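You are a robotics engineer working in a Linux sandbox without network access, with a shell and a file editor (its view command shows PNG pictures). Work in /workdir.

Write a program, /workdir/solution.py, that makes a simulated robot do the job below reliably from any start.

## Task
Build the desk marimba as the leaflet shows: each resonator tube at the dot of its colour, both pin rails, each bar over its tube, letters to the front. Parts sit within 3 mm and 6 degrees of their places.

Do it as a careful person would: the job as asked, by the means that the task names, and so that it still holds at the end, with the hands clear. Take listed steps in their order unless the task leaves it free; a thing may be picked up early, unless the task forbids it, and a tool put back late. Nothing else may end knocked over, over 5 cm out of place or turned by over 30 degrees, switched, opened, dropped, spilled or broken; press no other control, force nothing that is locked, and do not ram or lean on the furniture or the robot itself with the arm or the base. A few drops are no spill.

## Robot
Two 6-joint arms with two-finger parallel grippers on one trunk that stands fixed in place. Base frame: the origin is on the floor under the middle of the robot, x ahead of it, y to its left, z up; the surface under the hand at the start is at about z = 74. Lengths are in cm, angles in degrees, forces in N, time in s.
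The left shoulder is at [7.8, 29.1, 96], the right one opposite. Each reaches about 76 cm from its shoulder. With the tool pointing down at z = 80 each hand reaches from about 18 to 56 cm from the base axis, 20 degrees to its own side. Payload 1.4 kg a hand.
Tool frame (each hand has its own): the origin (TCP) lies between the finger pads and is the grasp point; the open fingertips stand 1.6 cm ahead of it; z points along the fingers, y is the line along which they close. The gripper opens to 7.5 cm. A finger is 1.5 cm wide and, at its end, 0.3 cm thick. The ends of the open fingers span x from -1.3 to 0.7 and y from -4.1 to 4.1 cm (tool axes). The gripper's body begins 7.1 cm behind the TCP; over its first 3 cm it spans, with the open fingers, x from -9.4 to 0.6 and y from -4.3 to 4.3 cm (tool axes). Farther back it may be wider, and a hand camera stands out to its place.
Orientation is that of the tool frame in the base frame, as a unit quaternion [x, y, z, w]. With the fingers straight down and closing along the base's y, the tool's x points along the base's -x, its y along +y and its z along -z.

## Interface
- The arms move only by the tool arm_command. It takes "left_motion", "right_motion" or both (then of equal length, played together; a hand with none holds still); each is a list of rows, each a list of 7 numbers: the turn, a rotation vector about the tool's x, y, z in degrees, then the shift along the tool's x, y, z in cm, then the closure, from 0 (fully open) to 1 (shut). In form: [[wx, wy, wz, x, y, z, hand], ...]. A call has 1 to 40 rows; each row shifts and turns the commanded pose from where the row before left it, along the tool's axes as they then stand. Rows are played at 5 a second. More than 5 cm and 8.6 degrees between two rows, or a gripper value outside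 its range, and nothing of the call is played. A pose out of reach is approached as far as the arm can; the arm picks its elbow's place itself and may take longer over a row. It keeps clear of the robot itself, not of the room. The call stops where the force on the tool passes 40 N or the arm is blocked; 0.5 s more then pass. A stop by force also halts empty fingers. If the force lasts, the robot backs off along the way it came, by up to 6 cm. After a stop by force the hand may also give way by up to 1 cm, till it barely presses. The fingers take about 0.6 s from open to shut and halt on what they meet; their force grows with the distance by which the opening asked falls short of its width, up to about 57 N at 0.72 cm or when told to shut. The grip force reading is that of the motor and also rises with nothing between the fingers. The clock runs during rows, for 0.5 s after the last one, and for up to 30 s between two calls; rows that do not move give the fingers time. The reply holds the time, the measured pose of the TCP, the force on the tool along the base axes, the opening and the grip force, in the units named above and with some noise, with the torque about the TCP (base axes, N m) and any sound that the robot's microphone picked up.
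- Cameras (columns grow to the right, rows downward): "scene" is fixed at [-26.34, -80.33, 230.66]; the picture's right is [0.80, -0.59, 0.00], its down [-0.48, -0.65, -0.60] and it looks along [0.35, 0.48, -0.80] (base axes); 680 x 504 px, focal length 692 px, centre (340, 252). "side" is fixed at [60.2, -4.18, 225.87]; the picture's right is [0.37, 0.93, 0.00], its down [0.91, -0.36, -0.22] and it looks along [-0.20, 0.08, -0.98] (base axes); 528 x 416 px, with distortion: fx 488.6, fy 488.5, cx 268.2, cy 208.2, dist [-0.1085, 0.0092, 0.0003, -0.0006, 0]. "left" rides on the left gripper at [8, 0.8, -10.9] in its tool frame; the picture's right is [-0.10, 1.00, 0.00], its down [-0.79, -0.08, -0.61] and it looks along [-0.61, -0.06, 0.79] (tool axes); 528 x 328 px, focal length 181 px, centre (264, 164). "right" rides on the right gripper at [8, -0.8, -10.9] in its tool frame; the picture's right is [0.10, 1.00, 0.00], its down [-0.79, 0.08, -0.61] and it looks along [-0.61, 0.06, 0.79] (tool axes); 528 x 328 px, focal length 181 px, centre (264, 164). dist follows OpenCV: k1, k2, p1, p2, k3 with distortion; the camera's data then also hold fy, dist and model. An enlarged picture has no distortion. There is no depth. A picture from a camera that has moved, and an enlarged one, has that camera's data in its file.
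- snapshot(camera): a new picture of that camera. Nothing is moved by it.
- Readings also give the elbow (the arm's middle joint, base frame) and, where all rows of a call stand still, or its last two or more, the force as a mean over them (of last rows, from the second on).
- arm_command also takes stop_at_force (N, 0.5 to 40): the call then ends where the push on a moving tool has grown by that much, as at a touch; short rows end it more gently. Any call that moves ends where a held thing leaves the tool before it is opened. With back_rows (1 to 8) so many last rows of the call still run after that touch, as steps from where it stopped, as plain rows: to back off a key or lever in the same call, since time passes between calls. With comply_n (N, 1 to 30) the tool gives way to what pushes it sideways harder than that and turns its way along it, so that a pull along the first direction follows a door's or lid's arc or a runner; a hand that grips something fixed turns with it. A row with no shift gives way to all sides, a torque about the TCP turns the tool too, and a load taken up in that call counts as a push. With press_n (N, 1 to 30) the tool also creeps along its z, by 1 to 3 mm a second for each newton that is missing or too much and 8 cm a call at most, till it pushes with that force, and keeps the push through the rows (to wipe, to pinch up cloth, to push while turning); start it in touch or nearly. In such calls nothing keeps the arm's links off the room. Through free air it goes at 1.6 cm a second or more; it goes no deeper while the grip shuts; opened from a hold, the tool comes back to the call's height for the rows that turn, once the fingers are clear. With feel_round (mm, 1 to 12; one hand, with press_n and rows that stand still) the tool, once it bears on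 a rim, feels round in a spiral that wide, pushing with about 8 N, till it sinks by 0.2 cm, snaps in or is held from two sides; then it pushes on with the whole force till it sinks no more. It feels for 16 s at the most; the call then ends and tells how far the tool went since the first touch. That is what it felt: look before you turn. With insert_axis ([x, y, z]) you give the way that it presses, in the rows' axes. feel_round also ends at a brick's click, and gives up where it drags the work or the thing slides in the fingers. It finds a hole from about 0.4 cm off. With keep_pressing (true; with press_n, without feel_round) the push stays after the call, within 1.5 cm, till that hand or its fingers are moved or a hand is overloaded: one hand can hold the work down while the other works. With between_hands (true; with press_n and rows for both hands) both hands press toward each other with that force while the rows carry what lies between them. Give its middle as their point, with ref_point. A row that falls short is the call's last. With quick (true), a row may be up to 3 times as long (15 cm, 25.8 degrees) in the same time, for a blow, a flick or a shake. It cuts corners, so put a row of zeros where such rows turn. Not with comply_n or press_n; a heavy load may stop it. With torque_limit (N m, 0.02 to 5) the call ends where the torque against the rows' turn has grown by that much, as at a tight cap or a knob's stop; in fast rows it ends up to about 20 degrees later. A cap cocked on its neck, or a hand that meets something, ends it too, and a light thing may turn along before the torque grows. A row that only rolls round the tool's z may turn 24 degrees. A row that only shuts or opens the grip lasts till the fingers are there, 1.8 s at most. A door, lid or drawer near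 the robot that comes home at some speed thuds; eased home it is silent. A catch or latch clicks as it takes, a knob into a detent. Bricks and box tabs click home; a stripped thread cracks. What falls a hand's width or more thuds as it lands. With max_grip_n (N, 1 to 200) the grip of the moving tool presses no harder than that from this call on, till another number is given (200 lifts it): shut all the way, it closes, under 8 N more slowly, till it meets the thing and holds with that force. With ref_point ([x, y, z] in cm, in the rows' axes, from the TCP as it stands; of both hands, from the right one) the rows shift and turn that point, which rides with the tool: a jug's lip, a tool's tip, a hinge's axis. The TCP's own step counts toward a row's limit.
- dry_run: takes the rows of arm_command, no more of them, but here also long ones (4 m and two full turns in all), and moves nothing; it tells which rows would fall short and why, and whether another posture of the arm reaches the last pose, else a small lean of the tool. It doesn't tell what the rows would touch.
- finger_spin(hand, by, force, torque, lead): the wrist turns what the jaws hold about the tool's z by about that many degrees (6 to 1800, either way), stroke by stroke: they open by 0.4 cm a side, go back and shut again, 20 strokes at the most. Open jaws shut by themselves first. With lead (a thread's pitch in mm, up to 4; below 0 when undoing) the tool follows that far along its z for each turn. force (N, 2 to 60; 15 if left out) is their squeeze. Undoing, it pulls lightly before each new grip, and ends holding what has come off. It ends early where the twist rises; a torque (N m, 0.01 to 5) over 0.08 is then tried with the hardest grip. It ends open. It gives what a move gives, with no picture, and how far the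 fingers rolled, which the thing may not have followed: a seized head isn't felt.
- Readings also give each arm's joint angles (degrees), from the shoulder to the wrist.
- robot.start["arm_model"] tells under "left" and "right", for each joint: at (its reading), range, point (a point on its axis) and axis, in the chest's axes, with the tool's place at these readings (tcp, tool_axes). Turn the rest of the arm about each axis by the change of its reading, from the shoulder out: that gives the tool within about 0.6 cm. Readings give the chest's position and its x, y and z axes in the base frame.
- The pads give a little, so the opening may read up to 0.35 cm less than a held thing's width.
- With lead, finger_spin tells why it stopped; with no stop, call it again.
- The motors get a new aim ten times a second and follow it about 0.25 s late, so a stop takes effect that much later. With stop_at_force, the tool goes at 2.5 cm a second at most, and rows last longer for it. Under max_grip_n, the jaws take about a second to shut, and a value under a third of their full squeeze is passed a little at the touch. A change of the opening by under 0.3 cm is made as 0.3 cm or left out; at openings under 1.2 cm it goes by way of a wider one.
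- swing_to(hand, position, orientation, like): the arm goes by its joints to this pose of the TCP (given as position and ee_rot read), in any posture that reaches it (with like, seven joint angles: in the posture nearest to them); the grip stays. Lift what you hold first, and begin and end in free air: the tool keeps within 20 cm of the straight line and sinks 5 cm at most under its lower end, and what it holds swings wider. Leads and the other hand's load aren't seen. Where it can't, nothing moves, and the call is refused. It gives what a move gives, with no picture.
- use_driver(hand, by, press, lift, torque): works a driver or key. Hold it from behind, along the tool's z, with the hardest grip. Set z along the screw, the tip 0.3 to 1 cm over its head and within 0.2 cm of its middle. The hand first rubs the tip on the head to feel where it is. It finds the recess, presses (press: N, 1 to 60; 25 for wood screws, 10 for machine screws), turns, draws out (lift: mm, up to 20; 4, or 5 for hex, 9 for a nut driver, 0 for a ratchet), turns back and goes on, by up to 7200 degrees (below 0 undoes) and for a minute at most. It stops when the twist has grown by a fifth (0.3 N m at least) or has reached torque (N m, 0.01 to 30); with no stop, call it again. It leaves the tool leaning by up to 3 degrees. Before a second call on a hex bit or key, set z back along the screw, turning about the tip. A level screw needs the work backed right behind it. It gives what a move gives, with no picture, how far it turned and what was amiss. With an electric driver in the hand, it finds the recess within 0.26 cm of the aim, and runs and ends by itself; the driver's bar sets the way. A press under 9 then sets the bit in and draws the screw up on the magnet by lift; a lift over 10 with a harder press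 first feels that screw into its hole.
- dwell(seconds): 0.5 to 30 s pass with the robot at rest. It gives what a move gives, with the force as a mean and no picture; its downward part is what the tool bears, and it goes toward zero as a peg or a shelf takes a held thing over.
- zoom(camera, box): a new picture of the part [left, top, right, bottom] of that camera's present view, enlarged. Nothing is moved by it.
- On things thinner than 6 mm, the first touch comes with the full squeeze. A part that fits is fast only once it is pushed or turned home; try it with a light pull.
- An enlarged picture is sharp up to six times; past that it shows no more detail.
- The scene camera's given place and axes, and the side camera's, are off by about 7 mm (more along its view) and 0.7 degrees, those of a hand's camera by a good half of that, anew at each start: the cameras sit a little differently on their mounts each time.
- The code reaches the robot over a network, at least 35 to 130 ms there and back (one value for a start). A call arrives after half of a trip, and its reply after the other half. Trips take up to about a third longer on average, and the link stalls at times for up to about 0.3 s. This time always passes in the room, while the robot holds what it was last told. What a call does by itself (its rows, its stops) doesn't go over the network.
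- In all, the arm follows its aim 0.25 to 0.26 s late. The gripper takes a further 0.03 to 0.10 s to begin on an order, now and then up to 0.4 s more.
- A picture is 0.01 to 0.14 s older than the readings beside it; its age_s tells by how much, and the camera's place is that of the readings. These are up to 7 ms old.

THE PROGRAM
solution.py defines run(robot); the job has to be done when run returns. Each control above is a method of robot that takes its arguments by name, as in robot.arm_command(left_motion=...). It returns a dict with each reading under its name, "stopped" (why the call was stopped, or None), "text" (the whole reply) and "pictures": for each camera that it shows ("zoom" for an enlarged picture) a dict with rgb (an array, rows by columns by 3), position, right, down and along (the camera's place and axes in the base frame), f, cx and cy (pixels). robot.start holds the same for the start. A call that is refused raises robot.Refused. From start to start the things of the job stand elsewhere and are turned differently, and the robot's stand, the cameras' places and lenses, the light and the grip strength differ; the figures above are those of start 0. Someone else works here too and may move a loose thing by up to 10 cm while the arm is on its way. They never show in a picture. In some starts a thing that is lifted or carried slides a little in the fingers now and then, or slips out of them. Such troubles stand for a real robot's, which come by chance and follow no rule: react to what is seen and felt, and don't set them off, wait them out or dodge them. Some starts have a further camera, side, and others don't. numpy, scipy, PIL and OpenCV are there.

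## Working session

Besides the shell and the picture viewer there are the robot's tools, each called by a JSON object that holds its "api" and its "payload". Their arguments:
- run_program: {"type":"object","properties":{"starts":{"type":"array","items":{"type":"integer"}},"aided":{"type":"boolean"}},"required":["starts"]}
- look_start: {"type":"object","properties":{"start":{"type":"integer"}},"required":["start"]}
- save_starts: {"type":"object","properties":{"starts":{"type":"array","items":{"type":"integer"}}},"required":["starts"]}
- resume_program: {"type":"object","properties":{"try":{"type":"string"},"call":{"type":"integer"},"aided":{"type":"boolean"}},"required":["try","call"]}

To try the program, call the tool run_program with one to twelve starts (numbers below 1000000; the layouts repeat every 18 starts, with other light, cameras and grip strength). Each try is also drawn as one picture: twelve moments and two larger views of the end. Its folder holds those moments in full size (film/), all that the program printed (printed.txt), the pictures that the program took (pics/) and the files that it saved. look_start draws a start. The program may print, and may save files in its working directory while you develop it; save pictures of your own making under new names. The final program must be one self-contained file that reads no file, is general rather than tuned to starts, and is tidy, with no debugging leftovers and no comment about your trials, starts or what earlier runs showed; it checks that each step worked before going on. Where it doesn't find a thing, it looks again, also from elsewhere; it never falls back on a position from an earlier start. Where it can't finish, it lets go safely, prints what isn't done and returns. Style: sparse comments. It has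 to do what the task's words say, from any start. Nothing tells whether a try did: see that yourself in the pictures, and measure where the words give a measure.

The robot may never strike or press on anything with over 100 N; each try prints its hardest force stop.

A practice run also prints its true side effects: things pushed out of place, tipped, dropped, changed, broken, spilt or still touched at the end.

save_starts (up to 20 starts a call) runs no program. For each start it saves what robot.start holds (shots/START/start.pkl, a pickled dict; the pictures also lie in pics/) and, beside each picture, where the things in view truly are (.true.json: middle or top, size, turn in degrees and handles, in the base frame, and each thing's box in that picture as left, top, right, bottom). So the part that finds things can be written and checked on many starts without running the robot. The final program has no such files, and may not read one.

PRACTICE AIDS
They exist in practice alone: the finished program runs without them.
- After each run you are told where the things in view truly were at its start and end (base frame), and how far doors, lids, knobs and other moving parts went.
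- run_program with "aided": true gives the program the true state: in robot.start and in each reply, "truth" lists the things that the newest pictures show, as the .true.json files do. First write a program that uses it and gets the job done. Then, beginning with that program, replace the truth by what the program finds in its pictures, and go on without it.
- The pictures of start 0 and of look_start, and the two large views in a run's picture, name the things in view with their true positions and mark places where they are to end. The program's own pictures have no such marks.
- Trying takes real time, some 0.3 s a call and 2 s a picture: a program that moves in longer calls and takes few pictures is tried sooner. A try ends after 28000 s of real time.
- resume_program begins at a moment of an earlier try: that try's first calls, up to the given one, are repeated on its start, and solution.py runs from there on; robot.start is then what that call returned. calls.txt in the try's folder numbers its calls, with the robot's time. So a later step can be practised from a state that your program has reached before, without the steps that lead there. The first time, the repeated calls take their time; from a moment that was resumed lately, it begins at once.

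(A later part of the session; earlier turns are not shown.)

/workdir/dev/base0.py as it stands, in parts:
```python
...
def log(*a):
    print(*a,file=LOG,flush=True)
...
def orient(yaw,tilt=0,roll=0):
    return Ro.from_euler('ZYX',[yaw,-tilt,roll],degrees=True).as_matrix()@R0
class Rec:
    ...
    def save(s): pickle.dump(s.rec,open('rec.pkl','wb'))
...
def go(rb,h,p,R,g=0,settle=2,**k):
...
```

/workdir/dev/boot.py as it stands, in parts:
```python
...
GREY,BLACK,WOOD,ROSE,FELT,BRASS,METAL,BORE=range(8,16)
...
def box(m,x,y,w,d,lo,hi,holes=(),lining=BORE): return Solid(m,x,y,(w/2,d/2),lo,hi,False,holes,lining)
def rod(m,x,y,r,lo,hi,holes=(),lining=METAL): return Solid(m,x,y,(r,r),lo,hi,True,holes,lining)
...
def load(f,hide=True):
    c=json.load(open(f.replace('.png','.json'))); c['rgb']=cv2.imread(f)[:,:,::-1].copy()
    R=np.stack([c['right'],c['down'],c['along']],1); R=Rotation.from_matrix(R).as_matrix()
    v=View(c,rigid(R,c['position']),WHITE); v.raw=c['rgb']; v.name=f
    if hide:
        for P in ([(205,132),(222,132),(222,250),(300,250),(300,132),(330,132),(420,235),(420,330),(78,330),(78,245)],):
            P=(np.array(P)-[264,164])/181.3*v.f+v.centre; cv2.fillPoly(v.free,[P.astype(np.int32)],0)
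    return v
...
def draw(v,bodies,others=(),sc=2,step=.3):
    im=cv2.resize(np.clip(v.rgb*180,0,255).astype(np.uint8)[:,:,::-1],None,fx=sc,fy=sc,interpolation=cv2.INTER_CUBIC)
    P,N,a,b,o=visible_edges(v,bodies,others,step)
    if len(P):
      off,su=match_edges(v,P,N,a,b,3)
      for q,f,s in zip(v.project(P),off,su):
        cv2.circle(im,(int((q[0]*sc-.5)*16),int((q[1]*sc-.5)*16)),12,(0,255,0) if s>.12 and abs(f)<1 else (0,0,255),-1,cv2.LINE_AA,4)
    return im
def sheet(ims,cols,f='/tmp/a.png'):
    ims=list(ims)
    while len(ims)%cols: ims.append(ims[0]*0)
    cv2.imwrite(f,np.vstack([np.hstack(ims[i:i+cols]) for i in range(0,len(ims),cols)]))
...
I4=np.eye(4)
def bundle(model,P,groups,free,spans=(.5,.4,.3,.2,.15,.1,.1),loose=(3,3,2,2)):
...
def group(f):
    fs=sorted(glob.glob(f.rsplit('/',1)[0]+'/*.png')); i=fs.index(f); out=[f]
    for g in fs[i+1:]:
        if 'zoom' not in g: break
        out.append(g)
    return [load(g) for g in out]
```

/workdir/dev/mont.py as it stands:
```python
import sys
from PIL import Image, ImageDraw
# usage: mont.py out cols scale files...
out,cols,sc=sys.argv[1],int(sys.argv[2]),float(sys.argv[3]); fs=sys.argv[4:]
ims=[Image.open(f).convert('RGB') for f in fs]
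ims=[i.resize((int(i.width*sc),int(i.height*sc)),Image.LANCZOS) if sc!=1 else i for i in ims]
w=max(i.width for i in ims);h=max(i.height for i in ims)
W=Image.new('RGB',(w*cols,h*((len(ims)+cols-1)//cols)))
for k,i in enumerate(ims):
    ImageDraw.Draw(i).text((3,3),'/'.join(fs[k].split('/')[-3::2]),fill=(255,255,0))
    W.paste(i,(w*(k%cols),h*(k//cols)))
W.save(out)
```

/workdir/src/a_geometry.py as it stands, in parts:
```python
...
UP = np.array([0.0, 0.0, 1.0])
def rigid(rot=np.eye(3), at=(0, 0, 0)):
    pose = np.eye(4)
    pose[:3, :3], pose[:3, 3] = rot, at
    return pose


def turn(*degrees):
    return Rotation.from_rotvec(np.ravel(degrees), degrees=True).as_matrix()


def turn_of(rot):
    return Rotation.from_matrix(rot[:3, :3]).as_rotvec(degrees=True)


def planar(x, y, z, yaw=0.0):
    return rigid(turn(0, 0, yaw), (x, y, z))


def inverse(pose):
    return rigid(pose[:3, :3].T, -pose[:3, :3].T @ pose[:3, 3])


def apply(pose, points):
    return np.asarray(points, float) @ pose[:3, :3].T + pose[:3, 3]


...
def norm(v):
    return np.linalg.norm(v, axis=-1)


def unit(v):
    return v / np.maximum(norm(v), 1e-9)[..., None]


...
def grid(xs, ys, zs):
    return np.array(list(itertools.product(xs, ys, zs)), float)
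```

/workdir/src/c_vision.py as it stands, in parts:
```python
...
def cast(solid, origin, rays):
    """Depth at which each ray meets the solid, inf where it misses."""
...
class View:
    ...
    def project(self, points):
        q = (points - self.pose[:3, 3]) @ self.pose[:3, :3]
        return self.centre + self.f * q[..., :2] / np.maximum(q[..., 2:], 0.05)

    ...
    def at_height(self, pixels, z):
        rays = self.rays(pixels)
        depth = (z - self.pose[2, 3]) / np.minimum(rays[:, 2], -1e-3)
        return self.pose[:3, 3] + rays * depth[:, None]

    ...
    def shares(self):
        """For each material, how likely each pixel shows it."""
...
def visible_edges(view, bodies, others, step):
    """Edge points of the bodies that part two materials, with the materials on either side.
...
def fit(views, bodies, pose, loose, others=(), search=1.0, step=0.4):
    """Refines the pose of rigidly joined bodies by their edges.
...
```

```bash
cd /workdir; cat > /tmp/g2.py <<'E'
import numpy as np, json
def cam(s): return {k:np.array(v) for k,v in json.load(open(f'shots/{s}/pics/000_scene.json')).items()}
def ray(s,u,v):
    c=cam(s);u%=680;v%=504; d=c['along']+c['right']*(u-c['cx'])/c['f']+c['down']*(v-c['cy'])/c['f']; return c['position'],d/np.linalg.norm(d)
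def at(s,u,v,z=74):
    o,d=ray(s,u,v); return (o+d*(z-o[2])/d[2]).round(0)[:2]
def tri(*L):
    A=0;b=0
    for l in L:
        o,d=ray(*l);M=np.eye(3)-np.outer(d,d);A=A+M;b=b+M@o
    return np.linalg.solve(A,b).round(1)
print('plat top fr',tri((1,857,355),(9,357,356),(12,165,836),(0,392,445),(15,118,1383),(16,903,1466)),'bot',tri((1,863,386),(9,358,375),(15,122,1412),(16,905,1482)),at(12,408,573,89),at(9,265,413,89))
for s,L in {0:[(340,90),(609,336),(403,498),(420,262)],2:[(1688,78),(1983,303),(1802,477),(1516,178),(1818,259),(1707,186)],12:[(450,569),(652,728),(141,896),(467,786),(376,937)],14:[(1811,617),(2038,709),(1493,937),(1810,913),(1879,732)],17:[(1615,1124),(1949,1272),(1872,1466),(1820,1311)],13:[(1258,876),(985,945),(861,793)],7:[(905,1219)],15:[(487,1393),(549,1211),(115,1487)],11:[(1767,354),(1864,229),(1467,359),(2030,196)]}.items():
    print(s,[t['centre'][:2] for t in json.load(open(f'shots/{s}/pics/000_side.true.json'))['things'] if 'frame' in t['name']],[tuple(map(int,at(s,*p))) for p in L])
E
python3 /tmp/g2.py
cat > src/b_parts.py <<'E'
E
cat >> src/c_vision.py <<'E'
def probes(solids, rest):
    """Points on top of a resting body, by material, and points just beside it."""
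    corners = apply(rest, np.vstack([grid((s.x - s.half[0], s.x + s.half[0]),
                                          (s.y - s.half[1], s.y + s.half[1]), (s.low, s.high))
                                     for s in solids]))
    low, high = corners.min(0) - 1.5, corners.max(0) + 1.5
    xs, ys = np.arange(low[0], high[0], 0.2), np.arange(low[1], high[1], 0.2)
    eye = 2000 * UP
    rays = unit(grid(xs, ys, [0]) - eye)
    depth, material = np.full(len(rays), np.inf), np.full(len(rays), GREY)
    for solid in solids:
        d, in_hole = cast(solid, apply(inverse(rest), eye), rays @ rest[:3, :3])
        material[d < depth] = np.where(in_hole, solid.lining, solid.material)[d < depth]
        depth = np.minimum(depth, d)
    plain = np.isin(material, (GREY, METAL))
    points = eye + rays * np.where(plain, np.median(depth[~plain]), depth)[:, None]
    away = cv2.distanceTransform(plain.reshape(len(xs), -1).astype(np.uint8), cv2.DIST_L2, 3).ravel()
    rng = np.random.default_rng(0)
    groups = {m: rng.permutation(points[material == m])[:int(2 * np.sqrt((material == m).sum()))]
              for m in np.unique(material) if m not in (GREY, METAL, BORE, BRASS)}
    return groups, rng.permutation(points[(away > 3) & (away < 6)])[:40]


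def candidates(view, solids, rest, key, sweep, allowed, most=3):
    """Likely poses of a body that lies as in rest, but anywhere and turned by up to sweep."""
    groups, beside = probes(solids, rest)
    if key not in groups:
        return []
    anchor = groups[key][np.argmin(norm(groups[key] - groups[key].mean(0)))]
    seeds = view.at_height(np.argwhere((view.shares[key] > 0.4) & (view.free > 0))[:, ::-1] + 0.5, anchor[2])
    seeds = seeds[allowed(seeds)]
    for cell in (0.3, 0.5, 0.8, 1.2, 2.0):
        seeds = seeds[np.unique(np.round(seeds[:, :2] / cell), axis=0, return_index=True)[1]]
        if len(seeds) * max(sweep, 10) < 1.2e5:
            break
    if not len(seeds):
        return []
    own = view.shares[list(groups)].sum(0)
    tests = [(points, view.shares[m], np.sqrt(len(points))) for m, points in groups.items()]
    tests.append((beside, 1 - own, 5.0))
    yaws = np.arange(0, max(sweep, 0.1), np.degrees(0.5 / norm(beside - anchor).max()))
    scores = np.zeros((len(yaws), len(seeds)))
    for score, yaw in zip(scores, yaws):
        rot = turn(0, 0, yaw)
        for points, share, weight in tests:
            cells = view.cells(view.project(seeds[:, None] + (points - anchor) @ rot.T))
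            score += weight * np.log(np.where(view.free[cells], share[cells], 0.3).mean(1) + 0.05)
    scores = np.exp(scores / sum(t[2] for t in tests))
    poses = []
    for flat in np.argsort(-scores, axis=None)[:3000]:
        i, j = np.unravel_index(flat, scores.shape)
        if scores[i, j] < 0.35 or len(poses) == most:
            break
        rot = turn(0, 0, yaws[i])
        pose = rigid(rot, seeds[j] - rot @ anchor) @ rest
        if all(norm(pose[:3, 3] - p[:3, 3]) > 2.5 for p in poses):
            poses.append(pose)
    return poses


E
cat >> dev/boot.py <<'E'
FP=dict(pitch=4.15,pw=6.8,pz=7.4,pt=.6,hr=1.6,dy=-2.6,dr=.56,eb=1.5,w1=11.91,ez=8.,e0=.2,d0=5.808,d1=4.156,dx=17.75,dwr=.3,sy=4.04,sw=.9,s0=.75,s1=3.08)
RP=dict(w=1.5,L=37,h=1.2,hy=17.77,hr=.38,fw=1.2,fl=33,fh=.2,pitch=4.154,pr=.2,ph=3.7)
def rail(p):
    return [box(WOOD,0,0,p['w'],p['L'],0,p['h'],[(0,s*p['hy'],p['hr']) for s in(-1,1)]),box(FELT,0,0,p['fw'],p['fl'],p['h'],p['h']+p['fh'])]+[rod(BRASS,0,(k-3.5)*p['pitch'],p['pr'],p['h']+p['fh'],p['ph']) for k in range(8)]
BP=dict(w=3.4,h=1.5,n=.276,hr=.33,se=1.75,sr=1.05,dl=0)
def bar(p,k):
    L=20.5-.7*k+p['dl']
    return [box(ROSE,0,0,p['w'],L,0,p['h'],[(0,s*p['n']*L,p['hr']) for s in(-1,1)]),rod(k,0,-L/2+p['se'],p['sr'],p['h'],p['h']+.01)]
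TH=[7.35,6.5,5.7,5.3,4.6,4.0,3.5,3.3]
TP=dict(R=1.8,r=1.5,ri=1.38,ch=1.5,Rt=1.7,ct=.3)
def tube(p,k):
    H=TH[k]
    return [rod(k,0,0,p['R'],H-p['ch'],H,[(0,0,p['ri'])]),rod(METAL,0,0,p['r'],0,H-p['ch'])]
E
cat > /tmp/t3.py <<'E'
exec(open('/workdir/dev/boot.py').read())
import pickle,time
res=pickle.load(open('/tmp/res2.pkl','rb')); T0=planar(42.2,9,74,-82)
G=[[group(f),T] for f,T in res.items() if '017' not in f]
P=bundle(frame,FP,G,[k for k in FP if k not in('ez',)])
for g in G:
    for v in g[0]: v.pose=T0@inverse(g[1])@v.pose
ok=lambda p:(p[:,0]>10)&(p[:,0]<62)&(abs(p[:,1])<65)
RG=[];BG=[];TG=[]
extra=[group(glob.glob(f'runs/004*/pics/{n}_*t.png')[0]) for n in('070','076','091','098','193')]
for vs,dE in [(g[0],0) for g in G]+[(e,1) for e in extra]:
    v=vs[0]; t=time.time(); L=(2,5,1,.5) if not dE else (4,5,2,1.5); o=[]
    for c in candidates(v,rail(RP),planar(0,0,74),FELT,180,ok,6):
        r=fit(vs,[(rail(RP),I4)],c,L,search=.6); o.append(('R',r))
        if r.quality>.45: RG.append([vs,r.pose])
    for k in range(8):
        for c in candidates(v,bar(BP,k),planar(0,0,74),k,360,ok,1):
            r=fit(vs,[(bar(BP,k),I4)],c,L,search=.6);o.append((f'B{k}',r))
            if r.quality>.5: BG.append([vs,r.pose,k])
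        for c in candidates(v,tube(TP,k),planar(0,0,74),k,0,ok,1):
            r=fit(vs,[(tube(TP,k),I4)],c,L,search=.6,step=.2);o.append((f'T{k}',r))
            if r.quality>.5: TG.append([vs,r.pose,k])
    print(v.name[-13:-4],round(time.time()-t,1),' '.join(f'{n}({r.pose[0,3]:.1f},{r.pose[1,3]:.1f}){r.quality:.2f}' for n,r in o))
pickle.dump((RG,BG,TG),open('/tmp/grp.pkl','wb'))
E
python3 /tmp/t3.py 2>&1 | cut -c1-260 | head -12
```

```text
plat top fr [ 18.1 -41.9  84.7] bot [ 18.8 -41.6  78.3] [18. 40.] [ -8. -43.]
0 [[44.8, 10.1]] [(83, 68), (82, -50), (13, -50), (58, -3)]
2 [[47.3, -4.7]] [(95, 54), (94, -65), (24, -65), (26, 55), (72, -26), (67, 14)]
12 [[47.9, -0.7]] [(22, 58), (90, 57), (19, -61), (63, 13), (69, -31)]
14 [[49.2, 8.9]] [(26, 67), (89, 67), (26, -49), (69, -12), (61, 37)]
17 [[48.8, -5.3]] [(94, 53), (91, -66), (26, -70), (60, -40)]
13 [[39.8, 9.8]] [(14, 69), (60, 42), (58, 2)]
7 [[37.7, 1.0]] [(57, 15)]
15 [[50.5, 10.4]] [(65, -13), (69, 46), (20, -50)]
11 [[44.4, 0.7]] [(60, -15), (57, 27), (13, -59), (84, 65)]
med err 0.16 pitch=4.117(0.001) pw=6.788(0.004) pz=7.424(0.006) pt=0.557(0.008) hr=1.588(0.002) dy=-2.596(0.002) dr=0.559(0.001) eb=1.709(0.004) w1=11.794(0.008) e0=0.401(0.011) d0=5.839(0.014) d1=4.192(0.010) dx=17.670(0.007) dwr=0.288(0.005) sy=4.017(0.002) 
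005_right 1.2 R(29.1,23.9)0.34 R(29.0,20.2)0.36 B0(41.6,38.8)0.08 T0(39.0,24.0)0.10 B1(41.6,33.8)0.12 T1(39.8,21.0)0.08 B2(35.4,26.6)0.10 T2(40.6,17.6)0.10 B3(41.5,-36.2)0.94 T3(41.4,13.5)0.09 B4(45.2,-15.2)0.94 T4(42.2,9.6)0.07 B5(49.2,4.6)0.11 T5(42.8,5.6)0.
011_right 1.0 B0(39.2,38.6)0.10 T0(39.0,24.0)0.11 B1(40.1,33.0)0.06 T1(39.8,20.9)0.08 B2(35.6,25.9)0.09 T2(40.7,17.3)0.08 B3(38.1,21.9)0.11 T3(41.5,13.0)0.09 B4(45.2,-15.2)0.95 T4(42.4,9.0)0.07 B5(49.1,5.9)0.05 T5(43.1,4.7)0.07 T6(44.0,-0.1)0.06 B7(42.1,-22.5)
024_right 0.9 B1(39.1,16.5)0.12 T1(39.7,20.9)0.09 B2(40.1,10.8)0.11 T2(40.4,16.4)0.07 B3(40.5,5.0)0.09 T3(41.2,12.6)0.07 B4(40.1,-0.5)0.10 T4(43.1,6.3)0.04 B5(37.2,-1.8)0.10 T5(44.2,0.9)0.04 B6(40.7,-11.4)0.10 T6(43.5,-3.5)0.04 B7(48.3,-17.3)0.12 T7(44.4,-9.2)
030_right 1.2 R(28.9,16.8)0.20 R(29.0,21.7)0.11 R(29.4,24.2)0.18 B0(30.9,30.1)0.09 T0(39.0,24.0)0.08 B1(31.8,28.4)0.13 T1(39.9,20.9)0.08 B2(35.4,25.4)0.08 T2(40.9,17.3)0.08 B3(47.3,19.1)0.06 T3(41.7,13.0)0.07 B4(35.1,8.8)0.06 T4(42.5,8.4)0.06 B5(38.2,-2.0)0.06
037_right 1.8 R(21.7,13.8)0.27 R(28.9,20.5)0.37 R(28.1,8.1)0.58 R(28.6,16.0)0.38 R(22.0,17.0)0.25 R(28.4,11.7)0.37 B0(14.1,65.9)0.20 T0(23.2,43.3)0.15 B1(39.3,34.6)0.14 T1(39.6,20.0)0.17 B2(45.8,25.8)0.11 T2(40.4,17.1)0.16 B3(44.8,21.6)0.12 T3(41.3,13.4)0.10 B
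043_right 1.3 R(22.6,8.8)0.66 R(22.6,6.3)0.49 R(29.3,19.6)0.66 R(29.0,15.5)0.67 R(22.3,12.8)0.47 R(22.3,20.7)0.46 B0(29.1,36.0)0.10 T0(39.5,23.0)0.00 B1(43.6,32.2)0.11 B2(32.7,25.3)0.06 T2(39.9,17.7)0.07 B3(36.5,22.0)0.08 T3(40.5,13.6)0.07 B4(35.9,4.0)0.08 T4(
050_right 1.5 R(21.2,-18.9)0.00 B0(38.2,-33.9)0.22 T0(32.2,-19.4)0.10 B1(36.6,-23.8)0.12 T1(29.4,-21.5)0.93 B2(35.8,21.5)0.09 T2(41.6,16.5)0.03 B3(41.6,-36.6)0.86 T3(42.8,12.3)0.06 B4(50.6,3.2)0.07 T4(43.7,8.3)0.07 B5(16.5,-15.7)0.21 T5(45.2,3.0)0.11 B6(44.1,-
056_right 1.6 R(28.1,8.0)0.90 R(28.4,12.1)0.68 R(27.9,3.9)0.66 R(21.9,9.5)0.88 R(27.6,-0.2)0.60 R(28.6,16.3)0.62 B0(35.0,32.2)0.33 T0(39.4,23.4)0.09 B1(38.7,-22.6)0.41 T1(29.7,-21.5)0.99 B3(41.8,-36.5)0.84 T3(33.8,-28.2)0.05 B4(39.7,-22.1)0.19 T4(36.9,-14.0)0.
063_right 1.8 R(28.0,8.1)0.85 R(27.9,3.9)0.61 R(28.4,12.2)0.73 R(28.6,16.3)0.73 R(27.6,1.9)0.38 R(28.9,20.4)0.69 B0(43.6,-22.6)0.84 T0(29.5,-21.4)0.97 B1(38.5,-23.4)0.09 T1(29.5,-21.5)0.95 B2(41.2,27.6)0.08 T2(43.4,17.9)0.20 B4(40.5,-21.8)0.24 T4(35.8,-14.0)0.
084_right 0.7 B4(45.2,-15.1)0.92 T4(38.6,-15.1)0.08 B5(40.8,16.8)0.06 T5(42.4,8.1)0.08 B6(38.3,9.5)0.08 T6(43.2,3.9)0.09 B7(42.7,-36.7)0.58 T7(43.5,-3.0)0.10
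105_right 1.9 R(28.2,8.0)0.76 R(27.9,4.0)0.51 R(27.7,0.0)0.42 R(27.4,-4.2)0.34 R(21.9,3.6)0.42 R(22.0,-0.8)0.30 B0(43.6,-22.3)0.89 T0(32.8,-23.7)0.11 B1(38.5,-22.3)0.36 T1(29.6,-20.8)1.00 B2(37.4,24.2)0.15 B3(39.9,-27.5)0.19 T3(24.8,-36.0)0.94 B4(41.3,23.5)0.1
```

```bash
cd /workdir; cat > /tmp/t4.py <<'E'
exec(open('/workdir/dev/boot.py').read())
import pickle,time
RG,BG,TG=pickle.load(open('/tmp/grp.pkl','rb'))
RG=[g for g in RG if min(norm(g[1][:2,3]-q) for q in[(28.1,8),(22,9.3)])<1]
TB=[(43.2,-22.4),(37.7,39.2),(41.2,46.9),(41.1,-36.2),(45,-15.1),(40.1,55.9),(35.3,32.3),(39,-28.3)]
TT=[(22.9,45.8),(29.2,-20.8),(18.1,35.3),(24.4,-35.5),(22.8,54.7),(23.1,-14.8),(23.9,39.4),(21.8,-28.5)]
BG=[g for g in BG if norm(g[1][:2,3]-TB[g[2]])<2.5]; TG=[g for g in TG if norm(g[1][:2,3]-TT[g[2]])<2.5]
print(len(RG),len(BG),len(TG))
R=bundle(rail,RP,RG,[k for k in RP],loose=(.1,3,2,.02))
B=bundle(bar,BP,BG,[k for k in BP if k!='dl'])
T=bundle(tube,TP,TG,['r','ri','ch'],loose=(.5,3,2,1))
RG.sort(key=lambda g:g[0][0].pose[2,3]);BG.sort(key=lambda g:norm(g[0][0].pose[:3,3]-g[1][:3,3]));TG.sort(key=lambda g:norm(g[0][0].pose[:3,3]-g[1][:3,3]))
def bv(g,m): 
    v=max(g[0][1:],key=lambda v:len(visible_edges(v,[(m,g[1])],(),.3)[0])); return draw(v,[(m,g[1])],sc=1.5,step=.2)
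sheet([bv(g,rail(R)) for g in RG[:2]]+[bv(BG[0],bar(B,BG[0][2])),bv(TG[0],tube(T,TG[0][2]))],2)
E
python3 /tmp/t4.py
```

```text
10 27 9
med err 0.17 w=1.556(0.004) L=37.322(0.027) h=1.264(0.012) hy=17.698(0.013) hr=0.336(0.004) fw=1.191(0.003) fl=32.963(0.025) fh=0.228(0.013) pitch=4.143(0.003) pr=0.196(0.001) ph=3.700(0.316)
med err 0.1 w=3.372(0.005) h=1.486(0.009) n=0.277(0.000) hr=0.299(0.003) se=1.687(0.005) sr=1.065(0.002)
med err 0.16 r=1.500(0.316) ri=1.391(0.003) ch=1.443(0.012)
```

View /tmp/a.png

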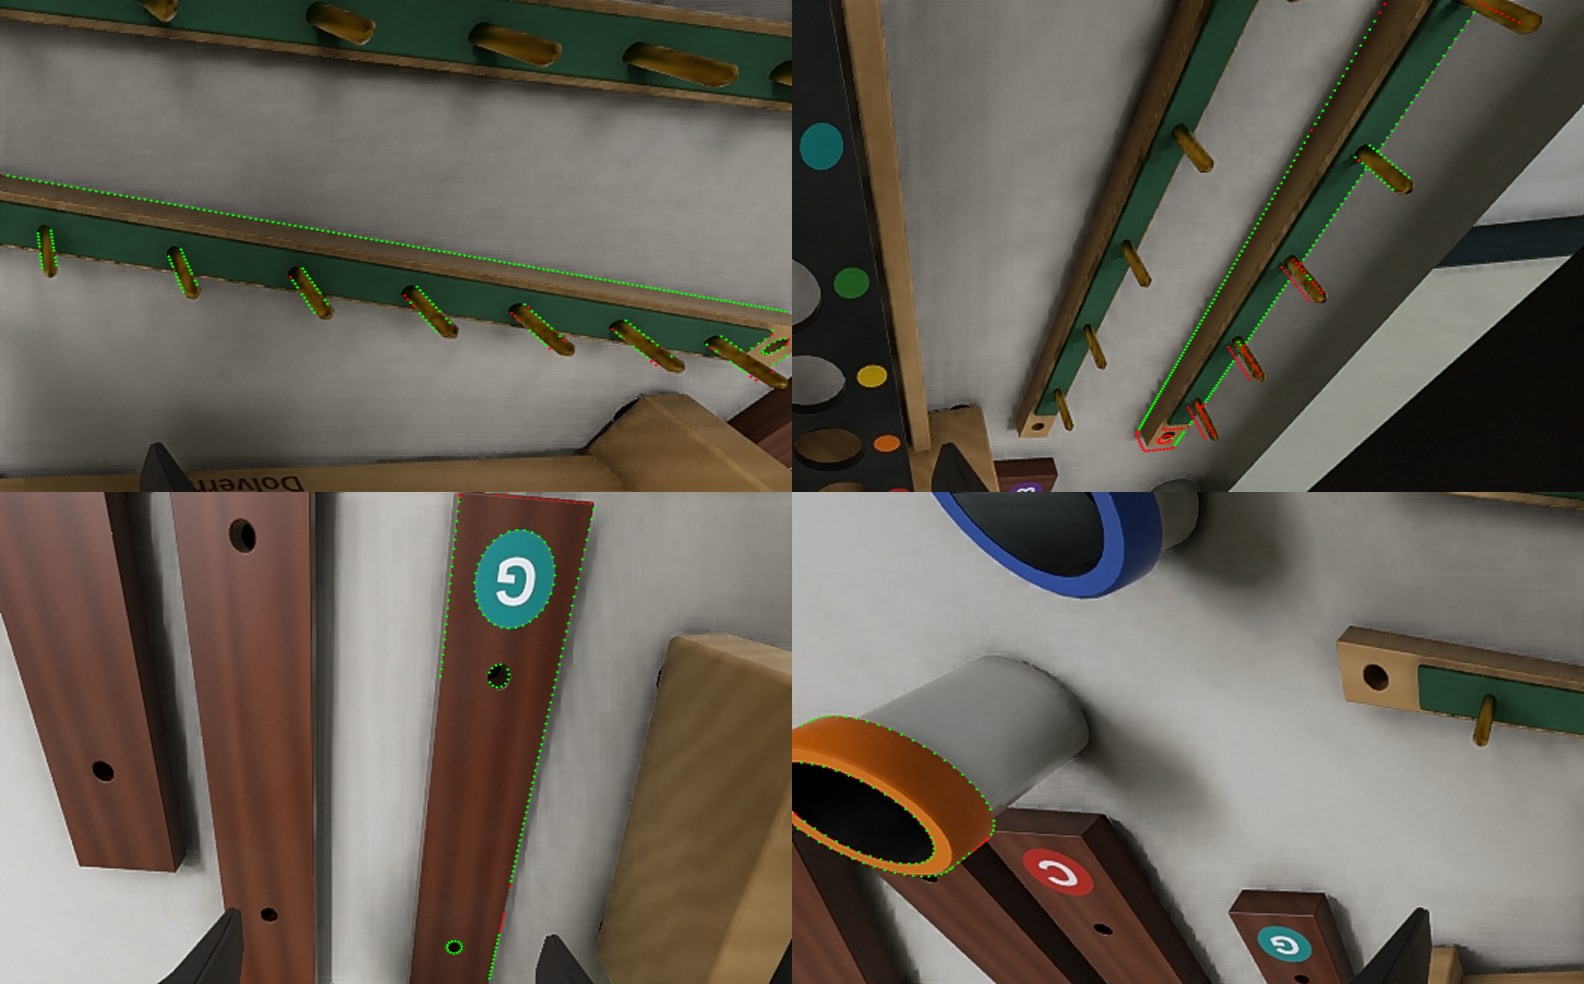

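```bash
cd /workdir; cat > src/d_kinematics.py <<'E'
# ---------------------------------------------------------------- the arms' geometry

HANDS = ("left", "right")
SIDE = {"left": 1, "right": -1}
UPPER_ARM, FOREARM, WRIST_LINK, ELBOW_STRAIGHT = 26.4, 25.23, 7.4, 13.77
WRIST = np.array([-4.4, 0, -16.63])
SHOULDER_Z = 96.0
DOWNWARD = np.diag([-1.0, 1.0, -1.0])
FULL_GAP = 7.5


def pointing(yaw, tilt=0.0, roll=0.0):
    """Tool axes with the fingers down, tipped away from the hand's camera by tilt."""
    return Rotation.from_euler("ZXY", [yaw, roll, -tilt], degrees=True).as_matrix() @ DOWNWARD


def joint_angles(hand, poses):
    """Swing, shoulder, elbow, wrist pitch, wrist yaw and roll for tool poses (..., 4, 4)."""
    x, y, z = (poses[..., :3, i] for i in range(3))
    wrist = poses[..., :3, 3] + poses[..., :3, :3] @ WRIST - (6.0, 30.0 * SIDE[hand], SHOULDER_Z)
    out = unit(wrist * (1, 1, 0))
    pitch = np.arctan2((z * out).sum(-1), z[..., 2]) % (2 * np.pi)
    r = (wrist * out).sum(-1) - 2.0 - WRIST_LINK * np.sin(pitch)
    h = wrist[..., 2] - WRIST_LINK * np.cos(pitch)
    cosine = (r * r + h * h - UPPER_ARM ** 2 - FOREARM ** 2) / (2 * UPPER_ARM * FOREARM)
    bend = np.arccos(np.clip(cosine, -1, 1))
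    shoulder = np.arctan2(r, h) - np.arctan2(FOREARM * np.sin(bend), UPPER_ARM + FOREARM * np.cos(bend))
    elbow = bend + np.radians(ELBOW_STRAIGHT)
    hinge = -np.cos(pitch)[..., None] * out + np.sin(pitch)[..., None] * UP
    return np.degrees(np.stack([
        np.arctan2(out[..., 1], out[..., 0]), shoulder, elbow - np.maximum(cosine - 1, 0),
        pitch - shoulder - elbow, np.arcsin(np.clip((z * np.cross(UP, out)).sum(-1), -1, 1)),
        np.arctan2((hinge * y).sum(-1), -(hinge * x).sum(-1))], -1))


def reach_margin(hand, poses):
    """Degrees that the tightest joint has left; below zero the pose is out of reach."""
    q = joint_angles(hand, poses)
    return np.minimum(q - (-120, -40, 28, -88, -70, -118), (120, 118, 165, 88, 70, 118) - q).min(-1)


E
cat > /tmp/t5.py <<'E'
for f in('a_geometry','d_kinematics'): exec(open(f'/workdir/src/{f}.py').read())
import pickle,glob
rec=pickle.load(open(glob.glob('runs/004*/rec.pkl')[0],'rb'))
for n,_,r in [rec[i] for i in(20,44,68,140,160)]:
    h='right' if n<120 else 'left'
    print(r[h+'_joint angles'],joint_angles(h,rigid(Rotation.from_quat(r[h+'_ee_rot']).as_matrix(),r[h+'_position'])).round(1))
E
python3 /tmp/t5.py
cat src/a_geometry.py src/d_kinematics.py dev/base0.py - > solution.py <<'E'
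def run(robot):
    rb=Rec(robot); rng=np.random.default_rng(0)
    def shot(h): rb.zoom(camera=h,box=[60,0,468,253])
    def dry(h,T):
        p,R=pose(rb,h)
        r=rb.dry_run(**{h+'_motion':[[*map(float,turn_of(R.T@T[:3,:3])),*map(float,R.T@(T[:3,3]-p)),0.4]]})
        return r['text']
    go(rb,'left',[27,38,97],orient(0)); go(rb,'right',[27,-38,97],orient(0))
    rb.snapshot(camera='scene');rb.snapshot(camera='side')
    go(rb,'left',[30,38,92],orient(0))
    for yaw,t in((0,0),(0,-20),(-90,0),(-60,0),(-45,-15)):
        for z in (76,79):
            log(yaw,t,z,dry('left',rigid(pointing(yaw,t),(14,5,z))))
    for h in HANDS:
        s=SIDE[h]; n=0
        while n<22:
            yaw=-s*rng.uniform(-25,90); t=rng.uniform(-5,28); p=np.array([rng.uniform(36,46),s*rng.uniform(-5,25),rng.uniform(88,94)])
            if reach_margin(h,rigid(pointing(yaw,t),p))<6: continue
            go(rb,h,p,pointing(yaw,t)); shot(h); n+=1
        for yaw,t,p in ((0,0,[40,s*12,87]),(0,20,[42,s*3,87])):
            go(rb,h,p,pointing(yaw,t)); shot(h); shot(h)
            for ax,d in ((3,.15),(4,.15),(5,.3),(2,.5)):
                for sg in (1,1,-1,-1,-1,1):
                    row=[0]*7; row[ax]=sg*d
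                    rb.arm_command(**{h+'_motion':[row,[0]*7]}); shot(h)
        if h=='right':
            go(rb,h,[36,-12,90],pointing(60,0)); go(rb,h,[27,-8,88],pointing(90,10)); go(rb,h,[27,-8,80],pointing(90,28))
            rb.snapshot(camera=h)
            for b in ([40,0,216,109],[176,0,352,109],[312,0,488,109]): rb.zoom(camera=h,box=b)
            go(rb,h,[27,-8,90],pointing(90,10))
        go(rb,h,[30,s*20,97],orient(0));go(rb,h,[27,s*38,97],orient(0))
    c=robot.start['pictures']['scene']
    for p in ([23,37,78],[32.5,18.5,83],[16,41,84]):
        d=np.array(p)-c['position']; u=c['cx']+c['f']*(d@c['right'])/(d@c['along']); v=c['cy']+c['f']*(d@c['down'])/(d@c['along'])
        rb.zoom(camera='scene',box=[u-56,v-42,u+57,v+42])
    rb.save()
E
```

```text
[45.7, 65.8, 0.0, 26.6, 69.7, 107.8, 43.1] [ 45.7  65.7  26.7  69.6 -17.8  43.1]
[45.1, 34.7, 0.0, 76.4, 65.3, 104.7, 74.8] [ 45.1  34.8  76.3  65.4 -14.7  74.9]
[51.5, 19.4, 0.0, 126.9, 13.7, 74.5, -36.0] [ 51.5  19.3 127.   13.7  15.5 -36. ]
[30.6, 32.1, 0.0, 86.9, 38.7, 102.6, 28.5] [-30.7  32.   86.9  38.7  12.7 -28.5]
[17.8, 13.7, 0.0, 107.0, 49.2, 100.3, 46.5] [-17.8  13.7 106.9  49.2  10.3 -46.6]
```

{"api": "run_program", "payload": {"starts": [7]}}

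```text
start 7: the program ran to its end; ended at 236 s after 322 calls; force stops 0; side effects: none; picture: runs/006_start7/film.png
truly, at the start (base frame, cm): marimba frame middle [37.7, 1.0, 78.9], turned -90.0 degrees; resonator tube middle [23.0, 37.0, 77.7], turned -105.0 degrees; tone bar middle [47.7, -30.3, 74.7], turned -95.0 degrees; resonator tube middle [29.6, -30.0, 77.2], turned -83.0 degrees; tone bar middle [45.9, 28.9, 74.7], turned -91.0 degrees; resonator tube middle [22.2, 23.5, 76.8], turned -102.0 degrees; tone bar middle [38.8, 35.4, 74.7], turned -88.0 degrees; resonator tube middle [22.3, -44.4, 76.6], turned -77.0 degrees; tone bar middle [36.6, -44.2, 74.7], turned -99.0 degrees; resonator tube middle [19.3, 45.9, 76.3], turned -60.0 degrees; tone bar middle [36.7, -22.9, 74.7], turned -89.0 degrees; resonator tube middle [18.5, -24.2, 76.0], turned -95.0 degrees; tone bar middle [41.1, 46.4, 74.7], turned -122.0 degrees; resonator tube middle [24.6, 30.2, 75.7], turned -125.0 degrees; tone bar middle [38.6, 23.3, 74.7], turned -91.0 degrees; resonator tube middle [21.1, -38.1, 75.6], turned -65.0 degrees
truly, at the end (base frame, cm): marimba frame middle [37.7, 1.0, 78.9], turned -90.0 degrees; resonator tube middle [23.0, 37.0, 77.7], turned -105.0 degrees; tone bar middle [47.7, -30.3, 74.7], turned -95.0 degrees; resonator tube middle [29.6, -30.0, 77.2], turned -83.0 degrees; tone bar middle [45.9, 28.9, 74.7], turned -91.0 degrees; resonator tube middle [22.2, 23.5, 76.8], turned -102.0 degrees; tone bar middle [38.8, 35.4, 74.7], turned -88.0 degrees; resonator tube middle [22.3, -44.4, 76.6], turned -77.0 degrees; tone bar middle [36.6, -44.2, 74.7], turned -99.0 degrees; resonator tube middle [19.3, 45.9,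 76.3], turned -60.0 degrees; tone bar middle [36.7, -22.9, 74.7], turned -89.0 degrees; resonator tube middle [18.5, -24.2, 76.0], turned -95.0 degrees; tone bar middle [41.1, 46.4, 74.7], turned -122.0 degrees; resonator tube middle [24.6, 30.2, 75.7], turned -125.0 degrees; tone bar middle [38.6, 23.3, 74.7], turned -91.0 degrees; resonator tube middle [21.1, -38.1, 75.6], turned -65.0 degrees
```

```bash
cd /workdir; sed -n 4,13p runs/006*/log.txt | cut -c1-250; grep -v None runs/006*/log.txt | grep err;  python3 dev/mont.py /tmp/a.png 3 1 $(ls runs/006*/pics/*.png | tail -6)
```

```text
0 0 76 left hand would fall short: row 1 (row 1: the arm would meet the robot's body; short by 6.8 cm and 0.0 degrees; no clear posture reaches the last pose from here)
0 0 79 left hand would fall short: row 1 (row 1: the arm would meet the robot's body; short by 6.7 cm and 0.0 degrees; no clear posture reaches the last pose from here)
0 -20 76 left hand would fall short: row 1 (row 1: the arm would meet the robot's body; short by 5.7 cm and 3.0 degrees; no clear posture reaches the last pose from here; it does with the tool turned by [0.0, 30.0, 0.0] degrees about the base axes)
0 -20 79 left hand would fall short: row 1 (row 1: the arm would meet the robot's body; short by 7.7 cm and 4.0 degrees; no clear posture reaches the last pose from here)
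-90 0 76 left hand would fall short: row 1 (row 1: the arm would meet the robot's body; short by 16.7 cm and 37.0 degrees; no clear posture reaches the last pose from here)
-90 0 79 left hand would fall short: row 1 (row 1: the arm would meet the robot's body; short by 15.4 cm and 35.0 degrees; no clear posture reaches the last pose from here)
-60 0 76 left hand would fall short: row 1 (row 1: the arm would meet the robot's body; short by 15.1 cm and 22.0 degrees; no clear posture reaches the last pose from here)
-60 0 79 left hand would fall short: row 1 (row 1: the arm would meet the robot's body; short by 13.9 cm and 21.0 degrees; no clear posture reaches the last pose from here)
-45 -15 76 left hand would fall short: row 1 (row 1: the arm would meet the robot's body; short by 12.5 cm and 14.0 degrees; no clear posture reaches the last pose from here)
-45 -15 79 left hand would fall short: row 1 (row 1: the arm would meet the robot's body; short by 12.2 cm and 15.0 degrees; no clear posture reaches the last pose from here)
```

View /tmp/a.png

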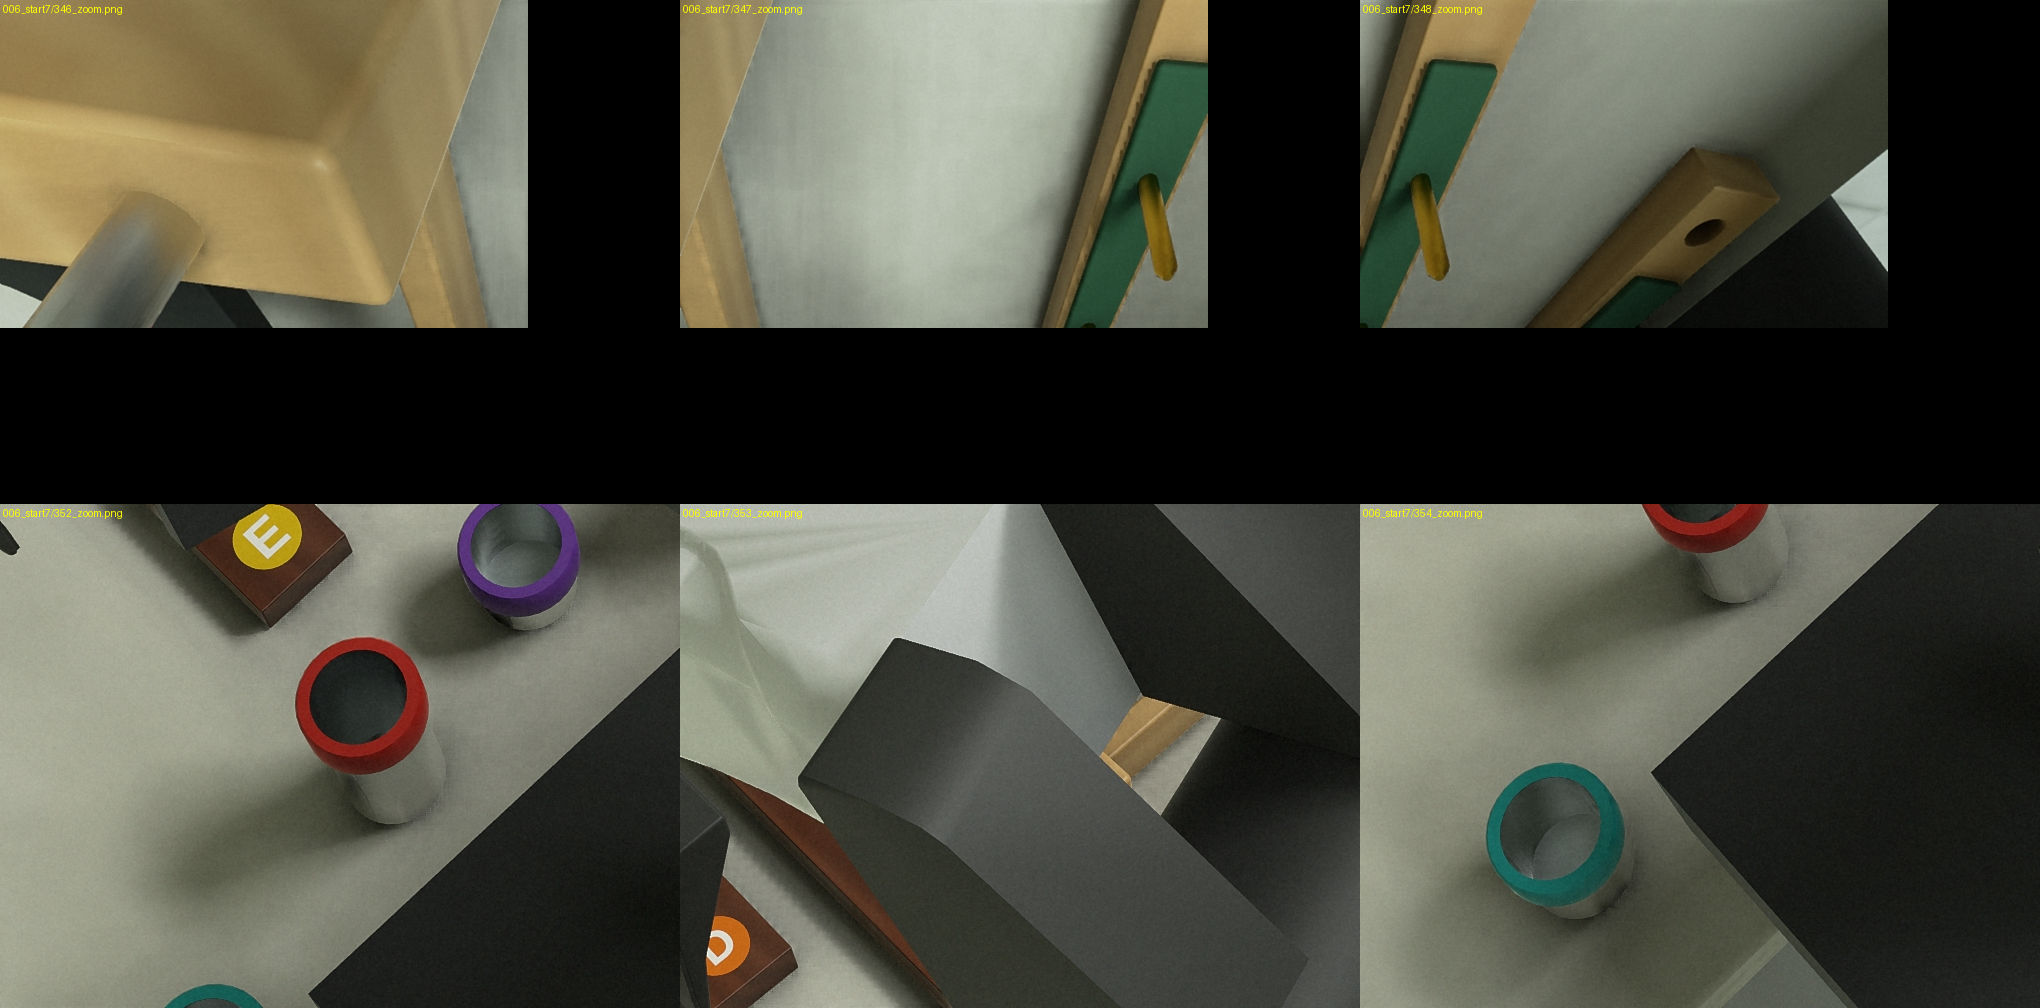

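```bash
cd /workdir; ls runs/006*/pics/*.png | wc -l; ls runs/006*/pics/*.png | xargs -n1 basename | tr '\n' ' ' | sed 's/_zoom.png//g'; cat > /tmp/v.py <<'E'
import numpy as np,cv2,json,itertools
ims=[]
for s,(u0,v0) in((1,(60,240)),(15,(30,280)),(12,(300,0)),(13,(380,150)),(4,(170,340)),(6,(150,340))):
    c={k:np.array(v) for k,v in json.load(open(f'shots/{s}/pics/000_scene.json')).items()}
    im=cv2.imread(f'shots/{s}/pics/000_scene.png'); im=(255*(im/255)**.5).astype(np.uint8); im=cv2.resize(im,None,fx=2,fy=2)
    def pr(p):
        d=np.array(p)-c['position']; return (int(2*(c['cx']+c['f']*(d@c['right'])/(d@c['along']))),int(2*(c['cy']+c['f']*(d@c['down'])/(d@c['along']))))
    for z in (89,83):
        cv2.polylines(im,[np.array([pr(p+(z,)) for p in[(-10,-42),(15,-42),(15,42),(-10,42)]])],True,(0,0,255),1)
    ims.append(im[2*v0:2*v0+320,2*u0:2*u0+400])
cv2.imwrite('/tmp/a.png',np.vstack([np.hstack(ims[:3]),np.hstack(ims[3:])]))
E
python3 /tmp/v.py
```

```text
161
000_left.png 000_right.png 000_scene.png 000_side.png 004_scene.png 005_side.png 019 021 024 026 028 031 033 035 038 040 042 045 047 050 052 054 057 059 061 064 066 068 071 072 074 076 078 080 083 085 087 089 091 094 096 098 100 102 104 107 109 111 113 115 118 120 122 124 127 128 130 132 134 136 139 141 143 145 147 149 152 154 156 158 160 163 165 167 169 171 173 176 178 180 185 188 190 192 194 197 199 201 204 206 208 211 213 215 217 220 222 224 226 229 231 233 235 236 239 241 243 245 247 249 251 253 255 258 260 262 264 266 268 270 272 274 276 279 281 283 285 287 289 290 292 294 296 298 301 303 305 307 309 311 313 315 317 319 321 324 326 328 330 332 334 336 338 340 345_right.png 346 347 348 352 353 354 
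```

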